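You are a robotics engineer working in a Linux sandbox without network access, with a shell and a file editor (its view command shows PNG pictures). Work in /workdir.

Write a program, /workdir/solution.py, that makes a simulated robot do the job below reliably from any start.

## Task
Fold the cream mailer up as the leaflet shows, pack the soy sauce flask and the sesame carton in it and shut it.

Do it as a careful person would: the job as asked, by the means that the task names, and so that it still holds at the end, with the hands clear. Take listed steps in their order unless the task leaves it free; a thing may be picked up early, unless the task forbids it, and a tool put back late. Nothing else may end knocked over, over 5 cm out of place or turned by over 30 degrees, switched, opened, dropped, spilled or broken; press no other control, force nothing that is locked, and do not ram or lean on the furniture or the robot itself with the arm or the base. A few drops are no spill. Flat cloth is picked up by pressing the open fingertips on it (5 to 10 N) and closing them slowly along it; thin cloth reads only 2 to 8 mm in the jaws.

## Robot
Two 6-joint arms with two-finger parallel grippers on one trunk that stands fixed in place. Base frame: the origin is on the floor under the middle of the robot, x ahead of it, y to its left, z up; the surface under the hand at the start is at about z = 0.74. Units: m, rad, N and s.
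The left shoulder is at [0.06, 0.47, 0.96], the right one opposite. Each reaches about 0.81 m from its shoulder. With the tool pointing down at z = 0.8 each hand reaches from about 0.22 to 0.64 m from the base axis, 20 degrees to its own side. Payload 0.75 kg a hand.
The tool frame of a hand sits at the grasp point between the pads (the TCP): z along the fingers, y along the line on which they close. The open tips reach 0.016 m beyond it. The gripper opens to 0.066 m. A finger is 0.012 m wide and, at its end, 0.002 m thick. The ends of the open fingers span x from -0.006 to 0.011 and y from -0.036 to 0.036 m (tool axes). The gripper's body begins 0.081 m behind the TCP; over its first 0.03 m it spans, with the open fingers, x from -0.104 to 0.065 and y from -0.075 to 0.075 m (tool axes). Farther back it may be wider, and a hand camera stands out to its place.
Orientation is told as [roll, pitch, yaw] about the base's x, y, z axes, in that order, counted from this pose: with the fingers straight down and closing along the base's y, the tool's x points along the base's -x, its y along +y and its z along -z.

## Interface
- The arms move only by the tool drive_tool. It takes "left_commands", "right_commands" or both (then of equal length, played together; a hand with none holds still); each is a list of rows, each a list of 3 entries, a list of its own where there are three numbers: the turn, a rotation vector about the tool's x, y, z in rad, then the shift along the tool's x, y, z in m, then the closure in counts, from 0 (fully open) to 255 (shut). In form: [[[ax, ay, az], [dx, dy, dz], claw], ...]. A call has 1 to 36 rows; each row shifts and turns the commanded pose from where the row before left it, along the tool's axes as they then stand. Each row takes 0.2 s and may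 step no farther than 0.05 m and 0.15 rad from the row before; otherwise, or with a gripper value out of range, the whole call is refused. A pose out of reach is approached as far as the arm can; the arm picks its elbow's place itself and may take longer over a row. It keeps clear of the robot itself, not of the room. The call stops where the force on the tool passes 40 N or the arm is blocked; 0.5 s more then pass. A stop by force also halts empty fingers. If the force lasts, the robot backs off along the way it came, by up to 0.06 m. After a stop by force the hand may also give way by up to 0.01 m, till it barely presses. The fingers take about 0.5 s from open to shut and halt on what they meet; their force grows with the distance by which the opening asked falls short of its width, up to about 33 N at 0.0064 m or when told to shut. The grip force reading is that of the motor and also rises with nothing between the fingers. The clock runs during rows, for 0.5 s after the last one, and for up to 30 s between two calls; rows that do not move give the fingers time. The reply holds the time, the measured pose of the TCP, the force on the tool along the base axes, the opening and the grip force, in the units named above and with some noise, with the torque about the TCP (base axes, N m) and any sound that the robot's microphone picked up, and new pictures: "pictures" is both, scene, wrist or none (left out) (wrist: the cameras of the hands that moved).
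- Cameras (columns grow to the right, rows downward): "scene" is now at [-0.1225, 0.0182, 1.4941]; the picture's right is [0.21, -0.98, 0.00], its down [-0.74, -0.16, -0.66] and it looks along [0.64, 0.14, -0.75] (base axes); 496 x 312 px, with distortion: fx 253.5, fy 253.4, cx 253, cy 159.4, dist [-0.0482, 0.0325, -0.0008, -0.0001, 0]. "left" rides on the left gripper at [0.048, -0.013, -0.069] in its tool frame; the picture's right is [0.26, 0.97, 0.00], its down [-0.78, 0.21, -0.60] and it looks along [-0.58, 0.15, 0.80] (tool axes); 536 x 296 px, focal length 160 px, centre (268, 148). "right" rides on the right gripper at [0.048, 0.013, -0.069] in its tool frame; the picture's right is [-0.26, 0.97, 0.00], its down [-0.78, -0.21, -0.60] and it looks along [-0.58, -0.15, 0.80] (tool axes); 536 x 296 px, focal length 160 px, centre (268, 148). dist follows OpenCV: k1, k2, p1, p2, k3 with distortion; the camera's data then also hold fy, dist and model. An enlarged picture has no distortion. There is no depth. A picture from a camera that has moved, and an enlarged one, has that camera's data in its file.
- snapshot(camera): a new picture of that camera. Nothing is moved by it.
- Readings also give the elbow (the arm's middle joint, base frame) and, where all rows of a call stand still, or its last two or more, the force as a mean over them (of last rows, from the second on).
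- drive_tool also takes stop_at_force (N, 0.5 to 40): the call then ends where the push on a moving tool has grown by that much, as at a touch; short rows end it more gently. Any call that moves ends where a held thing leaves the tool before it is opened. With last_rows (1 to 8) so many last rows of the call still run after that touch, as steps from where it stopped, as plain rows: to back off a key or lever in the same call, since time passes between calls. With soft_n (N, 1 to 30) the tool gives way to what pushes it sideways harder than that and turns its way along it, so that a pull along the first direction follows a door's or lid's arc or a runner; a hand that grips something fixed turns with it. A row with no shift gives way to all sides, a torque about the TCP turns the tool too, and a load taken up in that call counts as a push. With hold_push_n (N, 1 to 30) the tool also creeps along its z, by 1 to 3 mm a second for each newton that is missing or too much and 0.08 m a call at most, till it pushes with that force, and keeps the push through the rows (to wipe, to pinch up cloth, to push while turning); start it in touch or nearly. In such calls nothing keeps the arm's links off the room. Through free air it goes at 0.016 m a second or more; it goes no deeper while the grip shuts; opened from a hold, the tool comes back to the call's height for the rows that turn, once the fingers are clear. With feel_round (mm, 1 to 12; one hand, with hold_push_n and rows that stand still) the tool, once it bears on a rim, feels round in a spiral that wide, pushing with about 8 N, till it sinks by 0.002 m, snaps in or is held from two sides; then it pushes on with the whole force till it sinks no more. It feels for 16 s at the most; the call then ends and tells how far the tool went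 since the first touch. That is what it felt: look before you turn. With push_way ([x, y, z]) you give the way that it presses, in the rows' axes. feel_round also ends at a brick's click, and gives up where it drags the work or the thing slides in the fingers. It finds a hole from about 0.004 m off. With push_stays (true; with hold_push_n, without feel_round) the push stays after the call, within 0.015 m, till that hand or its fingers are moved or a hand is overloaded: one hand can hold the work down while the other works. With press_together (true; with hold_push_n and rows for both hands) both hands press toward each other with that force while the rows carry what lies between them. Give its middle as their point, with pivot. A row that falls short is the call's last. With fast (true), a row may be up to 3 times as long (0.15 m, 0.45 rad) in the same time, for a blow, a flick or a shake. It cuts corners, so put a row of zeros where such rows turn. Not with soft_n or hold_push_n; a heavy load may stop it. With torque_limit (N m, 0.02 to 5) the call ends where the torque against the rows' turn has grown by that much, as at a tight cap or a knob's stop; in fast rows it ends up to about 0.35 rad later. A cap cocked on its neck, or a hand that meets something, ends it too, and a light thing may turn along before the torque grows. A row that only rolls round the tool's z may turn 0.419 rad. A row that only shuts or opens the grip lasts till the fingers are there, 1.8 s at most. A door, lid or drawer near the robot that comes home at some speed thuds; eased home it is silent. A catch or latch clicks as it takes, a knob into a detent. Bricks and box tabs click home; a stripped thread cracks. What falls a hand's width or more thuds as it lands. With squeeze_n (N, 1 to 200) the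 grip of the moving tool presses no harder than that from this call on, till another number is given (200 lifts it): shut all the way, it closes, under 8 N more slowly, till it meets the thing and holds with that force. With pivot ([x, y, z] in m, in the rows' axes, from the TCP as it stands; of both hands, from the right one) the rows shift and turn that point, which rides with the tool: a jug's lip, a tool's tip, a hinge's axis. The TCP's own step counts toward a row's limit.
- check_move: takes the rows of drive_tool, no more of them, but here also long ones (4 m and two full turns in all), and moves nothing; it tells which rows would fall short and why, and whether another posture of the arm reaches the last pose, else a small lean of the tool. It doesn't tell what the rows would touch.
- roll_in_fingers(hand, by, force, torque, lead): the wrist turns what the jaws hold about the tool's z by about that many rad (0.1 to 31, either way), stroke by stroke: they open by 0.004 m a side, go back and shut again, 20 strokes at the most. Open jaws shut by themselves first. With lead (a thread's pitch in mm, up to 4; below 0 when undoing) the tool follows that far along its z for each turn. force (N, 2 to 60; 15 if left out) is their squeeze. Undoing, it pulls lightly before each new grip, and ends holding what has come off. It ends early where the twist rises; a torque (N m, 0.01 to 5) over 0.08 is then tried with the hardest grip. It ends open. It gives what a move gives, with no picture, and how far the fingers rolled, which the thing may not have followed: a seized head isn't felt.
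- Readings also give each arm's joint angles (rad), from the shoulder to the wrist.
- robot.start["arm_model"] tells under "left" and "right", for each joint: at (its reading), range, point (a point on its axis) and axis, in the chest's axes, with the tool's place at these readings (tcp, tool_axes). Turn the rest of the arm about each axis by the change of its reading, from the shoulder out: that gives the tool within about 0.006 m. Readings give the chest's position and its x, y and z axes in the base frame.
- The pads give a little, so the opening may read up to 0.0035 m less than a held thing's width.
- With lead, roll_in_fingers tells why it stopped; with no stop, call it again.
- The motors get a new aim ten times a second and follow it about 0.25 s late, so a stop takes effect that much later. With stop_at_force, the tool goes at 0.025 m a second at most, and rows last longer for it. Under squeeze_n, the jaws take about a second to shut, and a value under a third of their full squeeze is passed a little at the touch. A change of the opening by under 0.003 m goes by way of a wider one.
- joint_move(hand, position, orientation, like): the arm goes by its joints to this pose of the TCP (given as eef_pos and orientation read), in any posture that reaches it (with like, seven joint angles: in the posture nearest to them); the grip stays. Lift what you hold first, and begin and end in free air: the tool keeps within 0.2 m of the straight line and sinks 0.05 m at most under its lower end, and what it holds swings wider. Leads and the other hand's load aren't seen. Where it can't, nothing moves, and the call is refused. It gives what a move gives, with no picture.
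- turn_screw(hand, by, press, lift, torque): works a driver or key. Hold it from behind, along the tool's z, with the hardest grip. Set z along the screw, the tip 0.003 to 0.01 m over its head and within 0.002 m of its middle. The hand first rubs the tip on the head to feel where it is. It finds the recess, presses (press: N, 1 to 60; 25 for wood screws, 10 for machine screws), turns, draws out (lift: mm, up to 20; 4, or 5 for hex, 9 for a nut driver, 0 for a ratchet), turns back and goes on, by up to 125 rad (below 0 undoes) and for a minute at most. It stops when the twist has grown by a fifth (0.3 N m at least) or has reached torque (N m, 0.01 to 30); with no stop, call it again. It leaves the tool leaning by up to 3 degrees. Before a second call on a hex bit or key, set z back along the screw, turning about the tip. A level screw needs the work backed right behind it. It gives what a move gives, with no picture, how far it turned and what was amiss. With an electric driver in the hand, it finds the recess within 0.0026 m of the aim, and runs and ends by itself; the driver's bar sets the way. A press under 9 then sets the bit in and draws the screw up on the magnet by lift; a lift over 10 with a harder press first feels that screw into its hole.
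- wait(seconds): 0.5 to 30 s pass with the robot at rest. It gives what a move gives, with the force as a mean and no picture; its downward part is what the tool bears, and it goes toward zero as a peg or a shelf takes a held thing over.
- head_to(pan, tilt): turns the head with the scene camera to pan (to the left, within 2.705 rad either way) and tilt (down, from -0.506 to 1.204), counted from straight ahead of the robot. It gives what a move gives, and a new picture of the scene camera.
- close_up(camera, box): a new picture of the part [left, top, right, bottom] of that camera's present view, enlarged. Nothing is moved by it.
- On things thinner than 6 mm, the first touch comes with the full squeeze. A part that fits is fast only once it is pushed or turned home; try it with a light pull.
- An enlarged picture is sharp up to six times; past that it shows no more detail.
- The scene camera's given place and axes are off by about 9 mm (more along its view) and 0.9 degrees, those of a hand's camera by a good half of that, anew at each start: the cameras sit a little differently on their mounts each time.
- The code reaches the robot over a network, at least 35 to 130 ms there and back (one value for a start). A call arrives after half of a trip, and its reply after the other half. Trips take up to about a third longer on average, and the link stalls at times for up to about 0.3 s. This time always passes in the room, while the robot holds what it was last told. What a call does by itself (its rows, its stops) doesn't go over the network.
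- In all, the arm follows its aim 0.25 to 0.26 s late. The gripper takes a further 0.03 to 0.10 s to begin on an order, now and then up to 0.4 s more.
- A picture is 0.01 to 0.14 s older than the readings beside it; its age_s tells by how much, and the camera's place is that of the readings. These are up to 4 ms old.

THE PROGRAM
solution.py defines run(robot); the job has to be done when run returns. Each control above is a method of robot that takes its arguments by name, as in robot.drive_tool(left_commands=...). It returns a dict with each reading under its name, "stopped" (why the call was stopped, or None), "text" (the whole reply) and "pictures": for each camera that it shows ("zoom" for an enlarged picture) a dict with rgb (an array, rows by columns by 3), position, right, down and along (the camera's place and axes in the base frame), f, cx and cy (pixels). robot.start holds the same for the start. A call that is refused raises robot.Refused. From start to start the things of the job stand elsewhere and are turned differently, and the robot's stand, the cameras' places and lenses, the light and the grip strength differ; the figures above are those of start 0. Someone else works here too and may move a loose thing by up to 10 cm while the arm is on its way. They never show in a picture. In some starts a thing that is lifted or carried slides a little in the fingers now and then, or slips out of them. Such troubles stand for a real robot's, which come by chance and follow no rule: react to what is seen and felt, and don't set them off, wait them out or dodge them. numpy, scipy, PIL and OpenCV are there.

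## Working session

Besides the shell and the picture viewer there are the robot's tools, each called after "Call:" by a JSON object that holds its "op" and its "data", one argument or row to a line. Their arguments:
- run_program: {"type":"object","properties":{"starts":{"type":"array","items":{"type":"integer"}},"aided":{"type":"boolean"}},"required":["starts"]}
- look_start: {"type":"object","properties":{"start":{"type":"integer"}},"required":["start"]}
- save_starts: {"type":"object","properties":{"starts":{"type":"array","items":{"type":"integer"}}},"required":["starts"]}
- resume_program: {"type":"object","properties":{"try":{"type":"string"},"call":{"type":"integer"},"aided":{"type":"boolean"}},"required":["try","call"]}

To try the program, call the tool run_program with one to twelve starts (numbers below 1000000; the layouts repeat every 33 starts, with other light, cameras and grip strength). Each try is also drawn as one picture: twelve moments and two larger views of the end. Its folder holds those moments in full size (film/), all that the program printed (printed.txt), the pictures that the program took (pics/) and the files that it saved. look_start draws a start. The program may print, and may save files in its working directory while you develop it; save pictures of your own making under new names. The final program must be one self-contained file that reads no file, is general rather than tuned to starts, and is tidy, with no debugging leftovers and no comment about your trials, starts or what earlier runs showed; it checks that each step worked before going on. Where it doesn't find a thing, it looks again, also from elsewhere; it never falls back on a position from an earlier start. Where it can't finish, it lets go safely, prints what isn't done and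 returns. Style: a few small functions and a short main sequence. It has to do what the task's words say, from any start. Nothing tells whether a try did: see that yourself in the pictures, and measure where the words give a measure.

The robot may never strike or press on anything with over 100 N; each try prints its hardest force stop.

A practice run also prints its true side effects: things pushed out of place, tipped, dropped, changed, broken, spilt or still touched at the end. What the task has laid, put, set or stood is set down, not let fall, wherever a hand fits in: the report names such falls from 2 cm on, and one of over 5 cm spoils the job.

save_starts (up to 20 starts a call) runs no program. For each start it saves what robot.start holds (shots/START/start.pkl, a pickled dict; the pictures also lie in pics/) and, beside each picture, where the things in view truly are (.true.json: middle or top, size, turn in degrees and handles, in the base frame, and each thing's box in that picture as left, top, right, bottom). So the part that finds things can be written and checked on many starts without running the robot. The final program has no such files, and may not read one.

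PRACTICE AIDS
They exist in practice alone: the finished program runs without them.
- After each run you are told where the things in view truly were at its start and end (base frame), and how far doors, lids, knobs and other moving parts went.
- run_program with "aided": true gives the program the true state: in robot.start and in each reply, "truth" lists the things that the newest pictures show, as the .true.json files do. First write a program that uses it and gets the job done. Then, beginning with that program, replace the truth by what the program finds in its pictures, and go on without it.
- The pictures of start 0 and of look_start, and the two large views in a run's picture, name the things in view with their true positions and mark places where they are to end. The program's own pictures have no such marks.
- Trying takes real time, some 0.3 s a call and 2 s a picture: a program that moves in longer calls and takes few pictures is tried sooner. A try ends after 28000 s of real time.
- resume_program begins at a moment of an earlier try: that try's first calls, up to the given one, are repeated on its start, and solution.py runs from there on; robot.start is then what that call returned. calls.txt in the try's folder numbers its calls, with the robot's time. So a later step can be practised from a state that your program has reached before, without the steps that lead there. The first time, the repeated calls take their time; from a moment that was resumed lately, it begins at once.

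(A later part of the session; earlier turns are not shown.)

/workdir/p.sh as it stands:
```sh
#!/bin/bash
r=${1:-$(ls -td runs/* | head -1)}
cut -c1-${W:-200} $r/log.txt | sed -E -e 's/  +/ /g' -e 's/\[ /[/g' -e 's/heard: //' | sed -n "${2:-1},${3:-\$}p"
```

```bash
cd /workdir; W=170 ./p.sh runs/086_start20 | grep -n -i carton; echo; W=170 ./p.sh runs/086_start504 | grep -n -i carton; ls runs/086_start20; wc -l dev/*.py
```

```text
93:75 carton find 438s d=1,-1,0.1 t0 | 0.75 err -3,0,0 z0.748 t0 
94:76 carton find 438s d=1,-1,0.1 t0 | 0.75 err -3,0,0 z0.748 t0 
95:77 carton offset 443s d=1,-1,-0.1 t0 | 0.11 err 28,-37,13 z0.748 t0 
96:78 carton offset 443s d=1,-1,-0.1 t0 | 0.09 err 20,-43,4 z0.748 t0 
97:## pack: the sesame carton is not where it was
101:82 carton find 456s d=1,-1,0.1 t0 | 0.78 err -2,-1,-0 z0.748 t0 
102:83 carton find 456s d=1,-1,0.1 t0 | 0.79 err -2,-1,-0 z0.748 t0 
103:84 carton offset 460s d=1,-1,0.1 t0 | 0.58 err -5,-2,1 z0.748 t0 

85:71 carton find 418s d=-3,-1,-0.3 t0 | 0.75 err -3,1,0 z0.748 t0 
86:72 carton find 418s d=-3,-1,-0.3 t0 | 0.76 err -3,1,0 z0.748 t0 
87:73 carton offset 422s d=-3,-1,-0.1 t0 | 0.13 err 4,-42,10 z0.748 t0 
88:74 carton offset 422s d=-3,-1,-0.1 t0 | 0.19 err -6,-50,0 z0.748 t0 
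89:## pack: the sesame carton is not where it was
93:78 carton find 436s d=-3,-1,0.3 t0 | 0.77 err -3,1,0 z0.748 t0 
94:79 carton find 436s d=-3,-1,0.3 t0 | 0.77 err -3,1,0 z0.748 t0 
95:80 carton offset 440s d=-3,-1,0.1 t0 | 0.44 err -3,4,-1 z0.748 t0 
calls.txt
data.pkl
film
film.png
log.pkl
log.txt
pics
printed.txt
solution.py
  1205 dev/aided_056.py
    48 dev/an2.py
   309 dev/arm.py
    37 dev/base.py
     3 dev/blob.py
   105 dev/calib.py
   114 dev/dbg.py
    79 dev/dry.py
     8 dev/e1.py
    30 dev/e2.py
    30 dev/e3.py
    25 dev/e4.py
    28 dev/e5.py
    19 dev/e6.py
    36 dev/e7.py
    21 dev/e8.py
    17 dev/e9.py
    41 dev/fit0.py
   403 dev/fold.py
    62 dev/geo.py
   110 dev/goods.py
   111 dev/head.py
     3 dev/lib.py
    44 dev/main.py
    25 dev/maps.py
    76 dev/model.py
    35 dev/offcal.py
   205 dev/pack.py
    87 dev/plan.py
  1617 dev/sol_062_dbg.py
     5 dev/tools.py
   157 dev/track.py
    59 dev/tv.py
   106 dev/vision.py
    23 dev/w1.py
  5283 total
```

```bash
cd /workdir; cat dev/goods.py dev/pack.py
```

```text
# ---------------------------------------------------------------- finding the goods

BOARD = 0.008
AREA, AREA_SIZE, CELL = np.array([0.17, -0.55]), (0.58, 0.85), 0.003


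def colour_map(camera, height):
    """The table from above: its brightness and its log green/red and blue/green, each against the wood's."""
    view, seen = top_view(camera, AREA, AREA_SIZE, CELL, TABLE + height)
    logs = np.log(view + 4)
    colours = np.dstack([logs[..., 0], np.diff(logs)])
    wooden = seen & (colours[..., 1] < -0.09) & (colours[..., 2] < -0.2)
    return (colours - np.median(colours[wooden], 0)).transpose(2, 0, 1)


def find_board(rig):
    """The corners of the yellow board."""
    bright, green, blue = colour_map(rig.view(), BOARD)
    yellow = cv2.morphologyEx(np.uint8((bright > -0.5) & (green > 0.025) & (blue < -0.08)), cv2.MORPH_OPEN, np.ones((3, 3)))
    count, labels, stats, _ = cv2.connectedComponentsWithStats(cv2.dilate(yellow, np.ones((15, 15))))
    require(count > 1, 'the board was not found')
    cells = np.argwhere(yellow & (labels == 1 + stats[1:, cv2.CC_STAT_AREA].argmax()))
    return AREA + CELL * cv2.boxPoints(cv2.minAreaRect(np.float32(cells)))


def close_view(rig, pose, reach=0.09):
    return rig.zoom(apply(pose, [(-reach, 0, 0), (reach, 0, 0)]))


def views_of_goods(rig, board):
    """Pictures in which to seek the goods, and whether each is taken from near by: by the scene camera, then by the right hand."""
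    middle = planar(*board.mean(0), 0)
    for reach in (0.16, 0.3):
        yield close_view(rig, middle, reach), False
    for place in ((0.36, -0.28), (0.45, -0.15), (0.33, -0.1), (0.42, -0.42)):
        rig.jump(rig.right, tool((*place, 0.95), lean(27, 60), UP))
        yield rig.hand_view(rig.right), True


class Item:
    """A flat thing with a white label and a patch of strong colour. Its frame: origin under its middle, x along it."""

    def __init__(self, name, outline, label, height, tone, coloured, patch, off_middle):
        self.name, self.height = name, height
        self.tone = tone                                # the mix of colours in which it is darker than its label and the ground
        self.coloured, self.patch = coloured, patch     # the patch's colour test and its area
        self.off_middle = off_middle                    # how far from the middle the patch may lie
        self.outline, self.label = ([np.c_[v, np.zeros(len(v))] for v in zip(*around(loop, 0.005))] for loop in (outline, label))

    def edges(self, camera, T):
        """Its edge points as the camera sees them, with their tangents and their normals toward the darker side."""
        points, normals = self.outline
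        far = ((apply(np.linalg.inv(T), camera.pose[:3, 3]) - points) * normals).sum(1) < 0
        points = np.r_[points + np.outer(np.where(far, self.height - 0.002, 0.002), UP), self.label[0] + self.height * UP]
        normals = np.r_[-normals, self.label[1]] @ T[:3, :3].T
        return apply(T, points), np.cross(UP, normals), normals

    def match(self, camera, pose, reach, sweep):
        """How well it matches the picture (0 to 1) at its best pose near the given one, and that pose."""
        for step in (0.003, 0.001):
            contrast = Contrast(camera, pose[:3, 3], step, tone=self.tone)
            score, pose = contrast.search(lambda T: self.edges(camera, T), pose, reach, sweep, 0.05)
            reach, sweep = 0.004, 0.1
        return score, pose

    def offset(self, rig, pose):
        """How far from this pose it lies, as the hand above it sees it or, where that is dazzled, the scene camera."""
        for camera in (rig.hand_view(rig.right), close_view(rig, pose)):
            score, seen = self.match(camera, pose, 0.018, 0.2)
            if score > 0.35 and np.all(np.less(gap(seen, pose), (0.014, 0.15))):
                return seen[:3, 3] - pose[:3, 3]
        raise Failed(f'the {self.name} is not where it was')

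    def spots(self, camera):
        """The places, three at most, where its colour shows most."""
        patches = cv2.GaussianBlur(np.float32(self.coloured(*colour_map(camera, BOARD + self.height))), (0, 0), 0.008 / CELL)
        for _ in range(3):
            row, column = np.unravel_index(patches.argmax(), patches.shape)
            if patches.any():
                yield shifted(planar(*(AREA + CELL * np.array([row, column])), 0), BOARD * UP)
            cv2.circle(patches, (int(column), int(row)), int(0.06 / CELL), 0, -1)

    def find(self, rig):
        """Its pose on the board or on the table."""
        board = find_board(rig)
        for camera, near in views_of_goods(rig, board):
            for spot in self.spots(camera):
                pose = self.match(camera if near else close_view(rig, spot, 0.13), spot, self.off_middle, np.pi)[1]
                pose = pose if within(board, pose[:2, 3]) else levelled(pose)
                score, pose = self.match(camera if near else close_view(rig, pose), pose, 0.015, 0.1)
                if score > 0.33:
                    return pose
        raise Failed(f'the {self.name} was not found')


def red(bright, green, blue):
    return (bright > -0.7) & (green < -0.3) & (blue > -0.2)


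def orange(bright, green, blue):
    return (bright > -0.3) & (green < -0.04) & (blue < -0.17)


FLASK = Item('soy sauce flask', whole([(-0.0595, 0.024), (0.03, 0.024), (0.03, 0.008), (0.0595, 0.01)]),
             rectangle(-0.048, -0.0185, 0.016, 0.0185), 0.022, (0, 0, 1), red, 0.00035, 0.063)
CARTON = Item('sesame carton', rectangle(-0.0425, -0.026, 0.0425, 0.026),
              [(-0.0095 + 0.018 * np.cos(a), -0.018 * np.sin(a)) for a in np.arange(20) * np.pi / 10],
              0.02, (-3, 3, 0), orange, 0.0042, 0.045)


# ---------------------------------------------------------------- packing

ITEM_GRIP = tool((0.004, 0, 0.008), lean(27, 0), UP)


def seat(level):
    """Where an item is let go: along the box, this high over the table."""
    return frame(ry(np.radians(-6)) @ rz(np.pi / 2), (0.003, 0, level))


def choose_grip(arm, pose):
    """The grip from either end of an item; the hand leans sideways as far as it must to reach."""
    grips = [(abs(tilt), pose @ frame(rz(end)) @ ITEM_GRIP @ frame(rx(np.radians(tilt))))
             for end in (0, np.pi) for tilt in range(-16, 17, 4)]
    merits = [min(arm.ease(T), arm.ease(shifted(T, 0.09 * UP)), 0.25) - 0.008 * tilt + 0.01 * arm.ease(T) for tilt, T in grips]
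    return grips[np.argmax(merits)][1]


def holds_item(arm):
    return 0.044 < arm.width < 0.057


def pick(rig, item):
    arm = rig.right
    park(rig, arm)
    pose = item.find(rig)
    grip = choose_grip(arm, pose)
    rig.jump(arm, shifted(grip, (0.12 if arm.ease(shifted(grip, 0.12 * UP)) > 0.03 else 0.09) * UP))
    rig.move({arm: [at(shifted(grip, 0.04 * UP), OPEN)]})
    lag = (arm.aim - arm.pose)[:3, 3] * (1, 1, 0)
    grip = shifted(grip, item.offset(rig, pose) + lag)
    rig.move({arm: [shifted(grip, height * UP) for height in (0.03, 0.02, 0.01, 0)]})
    rig.move({arm: PINCH})
    require(holds_item(arm), f'the {item.name} is not in the jaws')
    arm.rest = grip
    rig.move({arm: [shifted(grip, 0.02 * UP), shifted(grip, 0.09 * UP)]})
    require(holds_item(arm), f'the {item.name} slipped')


def way_in(M, level):
    """The way points from beside the box, over its wall and down to where an item is let go."""
    T = M @ seat(level) @ ITEM_GRIP
    over = shifted(T, M[:3, :3] @ (-0.018, 0, 0.095 - level))
    return [shifted(over, -0.15 * M[:3, 1]), over, shifted(T, (0.055 - level) * UP - 0.003 * M[:3, 0]), T]


def put(rig, box, item, level):
    arm = rig.right
    rig.move({arm: way_in(box.look(), level)[:2]})
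    way = way_in(box.look(), level)
    require(holds_item(arm), f'the {item.name} slipped')
    rig.move({arm: way[1:]})
    arm.rest = None
    rig.move({arm: [at(opening=min(arm.width + 0.011, OPEN)), at(), at()]})
    rig.move({arm: way[-2::-1]})


def packed(box, item, level):
    """Whether the item's coloured patch shows inside the box."""
    M = box.look()
    cells = np.argwhere(item.coloured(*colour_map(box.picture(0), level + item.height)))
    points = apply(np.linalg.inv(M), np.c_[AREA + CELL * cells, np.full(len(cells), TABLE)])
    return np.all(np.abs(points[:, :2]) < (0.05, 0.085), 1).sum() * CELL ** 2 > 0.3 * item.patch


def pack(rig, box, stage, item, level, drop):
    """Lay the item in the box at this level; it is let go a little higher."""
    bring_box(rig, box, stage)
    if not packed(box, item, level):
        pick(rig, item)
        put(rig, box, item, level + drop)
        require(packed(box, item, level), f'the {item.name} is not in the mailer')


# ---------------------------------------------------------------- shutting

WALL = 88
EDGE_GRIPS = {'flap': tool((0.273, 0.06, CARD / 2), -LEFT, AHEAD),
              **{side + ' wing': tool((0.192, s * 0.116, CARD / 2), (-1.6, -s, 0), -AHEAD) for side, s in SIDES.items()}}
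BOX_PIN = tool((-0.033, -0.0895, 0.071), lean(62, 90), UP)
TUCK = ((4, 50), (12, 50), (20, 50), (28, 52), (35, 56), (39, 70), (42, 85),      # the angles of the lid and the flap
        (45, 98), (48, 108), (51, 112), (56, 112), (60, 112), (64, 111), (68, 108))


def wing_grip(M, side, angle, out=0.0, up=0.0):
    """The hand at a lid wing that is folded by this angle: one finger on the wing, the other behind the lid."""
    s = SIDES[side]
    panels = folded({'back': WALL, side + ' wing': angle})
    front = apply(panels[side + ' wing'], (0.194, s * 0.128, -np.interp(angle, (40, 100), (0.003, 0))))
    back = apply(panels['lid'], (0.194, 0, -np.interp(angle, (0, 60, 110, 150), (0, 0.012, 0.008, 0))))
    opening = max(back[0] - front[0], SHUT)
    return at(M @ tool(front + (opening / 2, s * out, up), lean(68, -s * 90), UP), opening)


def edge_grip(panel, angle):
    """The pinch on the flap or a wing of the upright lid, with that panel folded by this angle."""
    return folded({'back': WALL, panel: angle})[panel] @ EDGE_GRIPS[panel]


def crease(rig, box, arm, panel, far, rest):
    """Pinch the flap or a wing and swing it far about its crease, which twists the lid but does not push it; let go where it rests."""
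    M, start = box.pose, box.bend(panel)
    grip = M @ edge_grip(panel, start)
    rig.move({arm: [at(shifted(backed(grip, 0.045), 0.055 * arm.side * M[:3, 1]), OPEN), backed(grip, 0.045), grip, *PINCH]})
    require(arm.width > PINCHED, f'the {panel} is not in the jaws')
    rig.move({arm: [M @ edge_grip(panel, angle) for angle in range(10, far + 1, 15) if angle > start]})
    require(arm.width > PINCHED, f'the {panel} slipped')
    rig.move({arm: [M @ edge_grip(panel, angle) for angle in np.linspace(far, rest + 7, 4)[1:]] + [at(opening=0.035), at()]})
    rig.move({arm: [backed(arm.aim, 0.045), shifted(backed(arm.aim, 0.045), 0.055 * arm.side * M[:3, 1])]})
    box.expect({panel: rest})


def fold_wing(rig, box, arm):
    """Fold a wing flat against the lid and keep both in the jaws."""
    M, side, wing = box.pose, arm.name, arm.name + ' wing'
    if not box.bend(wing):
        crease(rig, box, arm, wing, 85, 40)
    start = box[wing] - 60
    rig.move({arm: [wing_grip(M, side, start, 0.06, 0.03), wing_grip(M, side, start)]})
    rig.insist(arm, [wing_grip(M, side, angle) for angle in range(0, 151, 15) if angle > start])
    arm.bias = 0.0
    rig.move({arm: [at(), wing_grip(M, side, 165), wing_grip(M, side, 175), *PINCH]})
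    require(0.0045 < arm.width < 0.012, f'the {wing} is not folded')
    box.expect({wing: 102}, lock=True)


def hold_lid(rig, box, stage):
    """The left hand pinches the lid, slides the box by it unless it stands well, and presses it on the table."""
    arm = rig.left
    M = take_lid(rig, box, arm, WALL)
    if stage.ease(M) < 0.07:
        goal = stage.better(M)
        rig.move({arm: [between(M, goal, t) @ lid_grip('left', WALL, 0) for t in np.linspace(0.2, 1, 5)]})
        box.expect(pose=goal)
    rig.move({arm: [at(press=10), at(press=20)]})
    box.look(held=True)


def fold_wings_and_flap(rig, box, stage):
    """One hand holds the lid while the other folds."""
    L, R = rig.arms
    box.look()
    holding = not box.bend('left wing')
    if holding:
        hold_lid(rig, box, stage)
    fold_wing(rig, box, R)
    rig.move({L: leave_lid(L) * holding, R: [at(press=10), at(press=20)]})
    box.look(held=True)
    if box['flap'] < 50:
        crease(rig, box, L, 'flap', 130, 63)
        box.look('flap', held=True)
        require(box['flap'] > 50, 'the flap is not folded')
    fold_wing(rig, box, L)
    rig.move({arm: [at(press=0)] + [wing_grip(box.pose, arm.name, angle) for angle in (160, 140, 120, 100, 80)] +
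              [wing_grip(box.pose, arm.name, 80, 0.08, 0.02)] for arm in rig.arms})


def tuck_grip(M, lid, flap, tilt=None):
    """The left hand astride the lid's front crease: one finger on the flap, the other on the lid.

    With a tilt given, the jaws are open and only the finger on the lid is placed."""
    panels = folded({'back': np.interp(lid, (0, 15), (85, 91)), 'lid': lid, 'flap': flap})
    front, back = apply(panels['flap'], (0.2756, 0, 0)), apply(panels['lid'], (0.2076, 0, 0))
    span = back - front
    opening = OPEN if tilt is not None else min(np.linalg.norm(span), OPEN)
    tilt = np.arctan2(span[2], span[0]) if tilt is None else np.radians(tilt)
    hand = tool((-opening / 2, 0, 0), lean(np.interp(np.degrees(tilt), (-45, 0), (46, 5)), -90), LEFT)
    return at(M @ frame(ry(-tilt), back) @ hand, opening)


def tuck_entry(lid):
    """The left hand's way round the lid's edge, to where it stands astride the front crease."""
    start = tuck_grip(np.eye(4), max(lid - 9, -4), 45)[0]
    behind = shifted(backed(start, 0.04), 0.01 * UP)
    return [shifted(behind, (0, 0.15, 0.03)), behind, start]


def tuck_flap(rig, box):
    """Bring the lid down, squeezing the flap in behind the front wall. A lid that is low with the flap outside is first raised."""
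    arm, M, lid = rig.left, box.pose, box.bend('lid')
    rig.move({arm: [at(M @ T, OPEN) for T in tuck_entry(lid)]})
    rig.insist(arm, [tuck_grip(M, *angles) for angles in TUCK if angles[0] > (lid if lid > 62 else min(lid, 38))])
    arm.bias = 0.0
    rig.move({arm: [tuck_grip(M, 70, 98), tuck_grip(M, 71, 0, 18)]})


def shut_lid(rig, box):
    """The right hand pins the box by a wall while the left one tucks the flap in; then that hand presses the lid home."""
    L, R = rig.arms
    box.look('lid')
    rig.touch(R, hover(rig, box, R, shifted(BOX_PIN, (0, -0.04, 0.04)), 0.03) @ BOX_PIN)
    rig.move({R: [at(press=10), at(press=20)]})
    M = box.look()
    tuck_flap(rig, box)
    rig.move({L: [tuck_grip(M, 76, 0, 10)], R: [at(press=0), shifted(R.aim, -0.05 * M[:3, 1] + 0.03 * UP)]})
    rig.move({L: [tuck_grip(M, lid, 90, tilt) for lid, tilt in ((82, 3), (88, -3), (92, -5))] + [at(press=5)]})
    box.expect({'back': 90.5, 'lid': 91, 'flap': 88})
    rig.wait(8)
    rig.move({L: [at(shifted(L.aim, 0.03 * UP), press=0), shifted(L.aim, 0.12 * UP)]})
    for arm in rig.arms:
        park(rig, arm)
    box.look('lid')
    require(box['lid'] > 85, 'the lid is not shut')
```

```bash
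cd /workdir; cat v.py; python3 v.py runs/086_start20 77 78 84; cp /tmp/a.png /tmp/b.png;  python3 v.py runs/086_start504 73 74 80; cat dev/dbg.py
```

```text
"view log pictures: v.py run [o] idx...  (o = overlay of the model's edges)"
import sys
exec(open('/workdir/dev/tv.py').read())
a=sys.argv[1:]; run=a.pop(0); ov=bool(a and a[0]=='o' and a.pop(0))
LOG=pickle.load(open(run+'/log.pkl','rb')); ims=[]
for i in map(int,a):
    e=LOG[i]; cam=cam_of(e)
    if ov:
        M,ang=e['found'][:2] if 'found' in e else (e['M'],e['angles'])
        ims.append(picture(cam,M,ang,f"{i} {e['label']}",k=1.3 if len(a)>1 else 2))
    else:
        img=cam.rgb[...,::-1].copy(); cv2.putText(img,f"{i} {e['label']}",(3,14),0,0.5,(0,0,255),1); ims.append(img)
H=max(i.shape[0] for i in ims); W=max(i.shape[1] for i in ims)
ims=[np.pad(i,((0,H-i.shape[0]),(0,W-i.shape[1]),(0,0))) for i in ims]
sheet(ims,3 if len(ims)>4 and not ov else min(2,len(ims)))


import pickle, sys, time, traceback
np.set_printoptions(precision=4, suppress=True, linewidth=200)
LOG, DATA, G = [], [], {}
say = print
SHOW = {'crease', 'draw_blank', 'roll', 'latch', 'put', 'shut_lid', 'tuck_flap', 'take_wall', 'fold_right_ears', 'bring_box'}
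def log(*a):
    with open('log.txt', 'a') as f: say(*a, file=f)
def print(*a):
    log('##', *a); say(len(LOG), *[str(x)[:110] for x in a])
def short(n):
    return ''.join(w[0] for w in n.split()) if ' ' in n else n[:2] if n in ('lid', 'flap') else n[0]
def panel_name(n):
    return n[13:].replace('wall top', 'top').replace(' wall', '').replace('lid wing', 'wing').replace('tuck flap', 'flap')
PIV = {'cream mailer': (0, 0), 'cream mailer front wall': (-0.059, 0), 'cream mailer back wall': (0.059, 0), 'cream mailer left outer wall': (0, 0.0982), 'cream mailer right outer wall': (0, -0.0982)}
def true_pose(truth):
    th = {t['name']: t for t in truth}
    if 'cream mailer' not in th: return None
    a = np.array([PIV[n] for n in PIV if n in th]); b = np.array([th[n].get('pivot', th[n]['centre'])[:2] for n in PIV if n in th])
    a0, b0 = a - a.mean(0), b - b.mean(0)
    h = np.arctan2((a0[:, 0] * b0[:, 1] - a0[:, 1] * b0[:, 0]).sum(), (a0 * b0).sum())
    if len(a) < 3: h = np.radians(th['cream mailer']['yaw'] + 90)
    return planar(*(b.mean(0) - rz(h)[:2, :2] @ a.mean(0)), h)
def where(depth=2):
    f = sys._getframe(depth)
    while f.f_code.co_name in ('touch', 'insist', 'try_move', '<listcomp>', '<genexpr>', 'check_ear', 'hover'): f = f.f_back
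    return f.f_code.co_name, f.f_lineno
def keep(label, cam, more='', **k):
    rig, box = G['rig'], G.get('box'); truth = G.get('truth') or []; s = ''
    if box:
        T = true_pose(truth); inv = np.linalg.inv(box.pose)
        if T is not None:
            if 'W' not in G: G['W'] = box.pose @ np.linalg.inv(T)
            d = inv @ G['W'] @ T
            s = ' d=%.0f,%.0f,%.1f t%.0f' % (*d[:2, 3] * 1000, np.degrees(heading_of(d)), next(t['tilt'] for t in truth if t['name'] == 'cream mailer'))
        old = G.setdefault('now', {})
        for t in truth:
            if 'now' in t and abs(t['now'] - old.get(t['name'], 0)) > 3.5: s += ' %s=%.0f' % (short(panel_name(t['name'])), t['now']); old[t['name']] = t['now']
        s += ' | ' + ' '.join('%s%d,%d,%d w%.1f' % (a.name[0].upper(), *(1000 * (inv @ a.pose)[:3, 3]).round(), 1000 * a.width) for a in rig.arms if np.abs((inv @ a.pose)[1, 3]) < 0.26)
    log(len(LOG), label, '%.0fs' % G.get('t', 0), s, more, G.pop('heard', ''))
    LOG.append(dict(label=label, cam=dict(cam.__dict__), M=box and box.pose, angles=box and dict(box.angles), truth=truth, W=G.get('W'), hands=[(a.pose, a.width, a.side) for a in rig.arms], **k))
class Spy:
    def __init__(self, robot): self.robot, self.start, self.Refused = robot, robot.start, robot.Refused
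    def __getattr__(self, name):
        def call(**k):
            r = getattr(self.robot, name)(**k)
            if r.get('pictures'): G['truth'] = r.get('truth')
            G['t'] = r.get('t', G.get('t', 0))
            if r.get('stopped'): log('  STOP', re.sub(r'stopped in |hand|stops so far.*', '', r['stopped'])[:70])
            G['heard'] = G.get('heard', '') + ' '.join(re.findall('heard:.*', r['text']))
            return r
        return call
def wrap(cls, name):
    def deco(f):
        old = getattr(cls, name); setattr(cls, name, lambda self, *a, **k: f(old, self, *a, **k))
    return deco
@wrap(Rig, '__init__')
def _(old, self, robot): old(self, Spy(robot)); G.clear(); G['rig'] = self
@wrap(Mailer, '__init__')
def _(old, self, *a): old(self, *a); G['box'] = self
@wrap(Mailer, 'locate')
def _(old, self, cam, *a):
    r = old(self, cam, *a); G['cam'], G['share'] = cam, r[2]
    if r[2] < 0.55 or a[0] > 0.1: keep('relocate', cam, 'fit %.2f' % r[2], found=r)
    return r
@wrap(Mailer, 'look')
def _(old, self, *a, **k):
    r = old(self, *a, **k)
    true = {panel_name(t['name']): t['now'] for t in G.get('truth') or [] if 'now' in t}
    keep('LOOK %s:%d' % where(3), G['cam'], 'fit %.2f ' % G['share'] + ' '.join('%s?%.0f' % (short(n), v) for n, v in self.angles.items() if n in a or abs(true.get(n, v) - v) > 4)); return r
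@wrap(Item, 'match')
def _(old, self, cam, *a):
    score, T = r = old(self, cam, *a); t = next((t for t in G.get('truth') or [] if t['name'] == self.name), None); s = ''
    if t:
        d = np.linalg.inv(G['W'] @ frame(rz(np.radians(t['yaw'] + 90)), t['centre'])) @ T
        s = 'err %.0f,%.0f,%.0f z%.3f t%.0f' % (*1000 * d[:2, 3], np.degrees(heading_of(d)), t['foot_top_z'][0], t['tilt'])
    keep('%s %s' % (self.name[-6:], where(3)[0]), cam, '%.2f %s' % (score, s), item=T); return r
@wrap(Rig, 'move')
def _(old, self, *a, **k):
    name, line = where(3)
    try: old(self, *a, **k)
    except Failed:
        keep('FAILED %s:%d' % (name, line), G['box'].picture(0)); raise
    if name in SHOW and sys._getframe(2).f_code.co_name not in ('insist', 'touch'): keep('%s:%d' % (name, line), G['box'].picture(0))
@wrap(Rig, 'note')
def _(old, self, reply):
    old(self, reply)
    for a in self.arms: DATA.append((a.name, a.command.copy(), a.q.copy(), np.array(reply[a.name + '_ft_force']), reply[a.name + '_torque'], a.press, a.lead.copy(), a.width, G.get('t')))
    return reply
_better = Stage.better
def better(self, *a):
    M = _better(self, *a)
    log('  place', M[:2, 3].round(3), np.degrees(heading_of(M)).round(), 'ease %.2f clear %.3f' % (self.ease(M), self.room.clearance(M, self.strips)), 'from %.2f' % self.ease(a[0])); return M
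Stage.better = better
_let_go = let_go
def let_go(rig):
    if 'box' in G: keep('before let_go', G['box'].picture(0))
    _let_go(rig)
_run = run
def run(robot):
    try: _run(robot)
    except Exception as e:
        log(traceback.format_exc()); say('CRASH', repr(e)[:100], [f.name for f in traceback.extract_tb(e.__traceback__)][2:])
    pickle.dump(LOG, open('log.pkl', 'wb')); pickle.dump(DATA, open('data.pkl', 'wb'))
_raise_ear = raise_ear
def raise_ear(rig, box, end, dip):
    r = _raise_ear(rig, box, end, dip); log('  bite', dip, r, '%.1f' % (1000 * [d[7] for d in DATA if d[0] == 'left'][-2])); return r
_fit_errors = fit_errors
def fit_errors(arm, views):
    r = _fit_errors(arm, views); log('  cal', arm.name, r[1].round(1), np.degrees(r[0][:6]).round(1), (1000 * r[0][6:9]).round()); return r
_correct = correct_scene
def correct_scene(*a):
    _correct(*a); G.pop('W', None)
```

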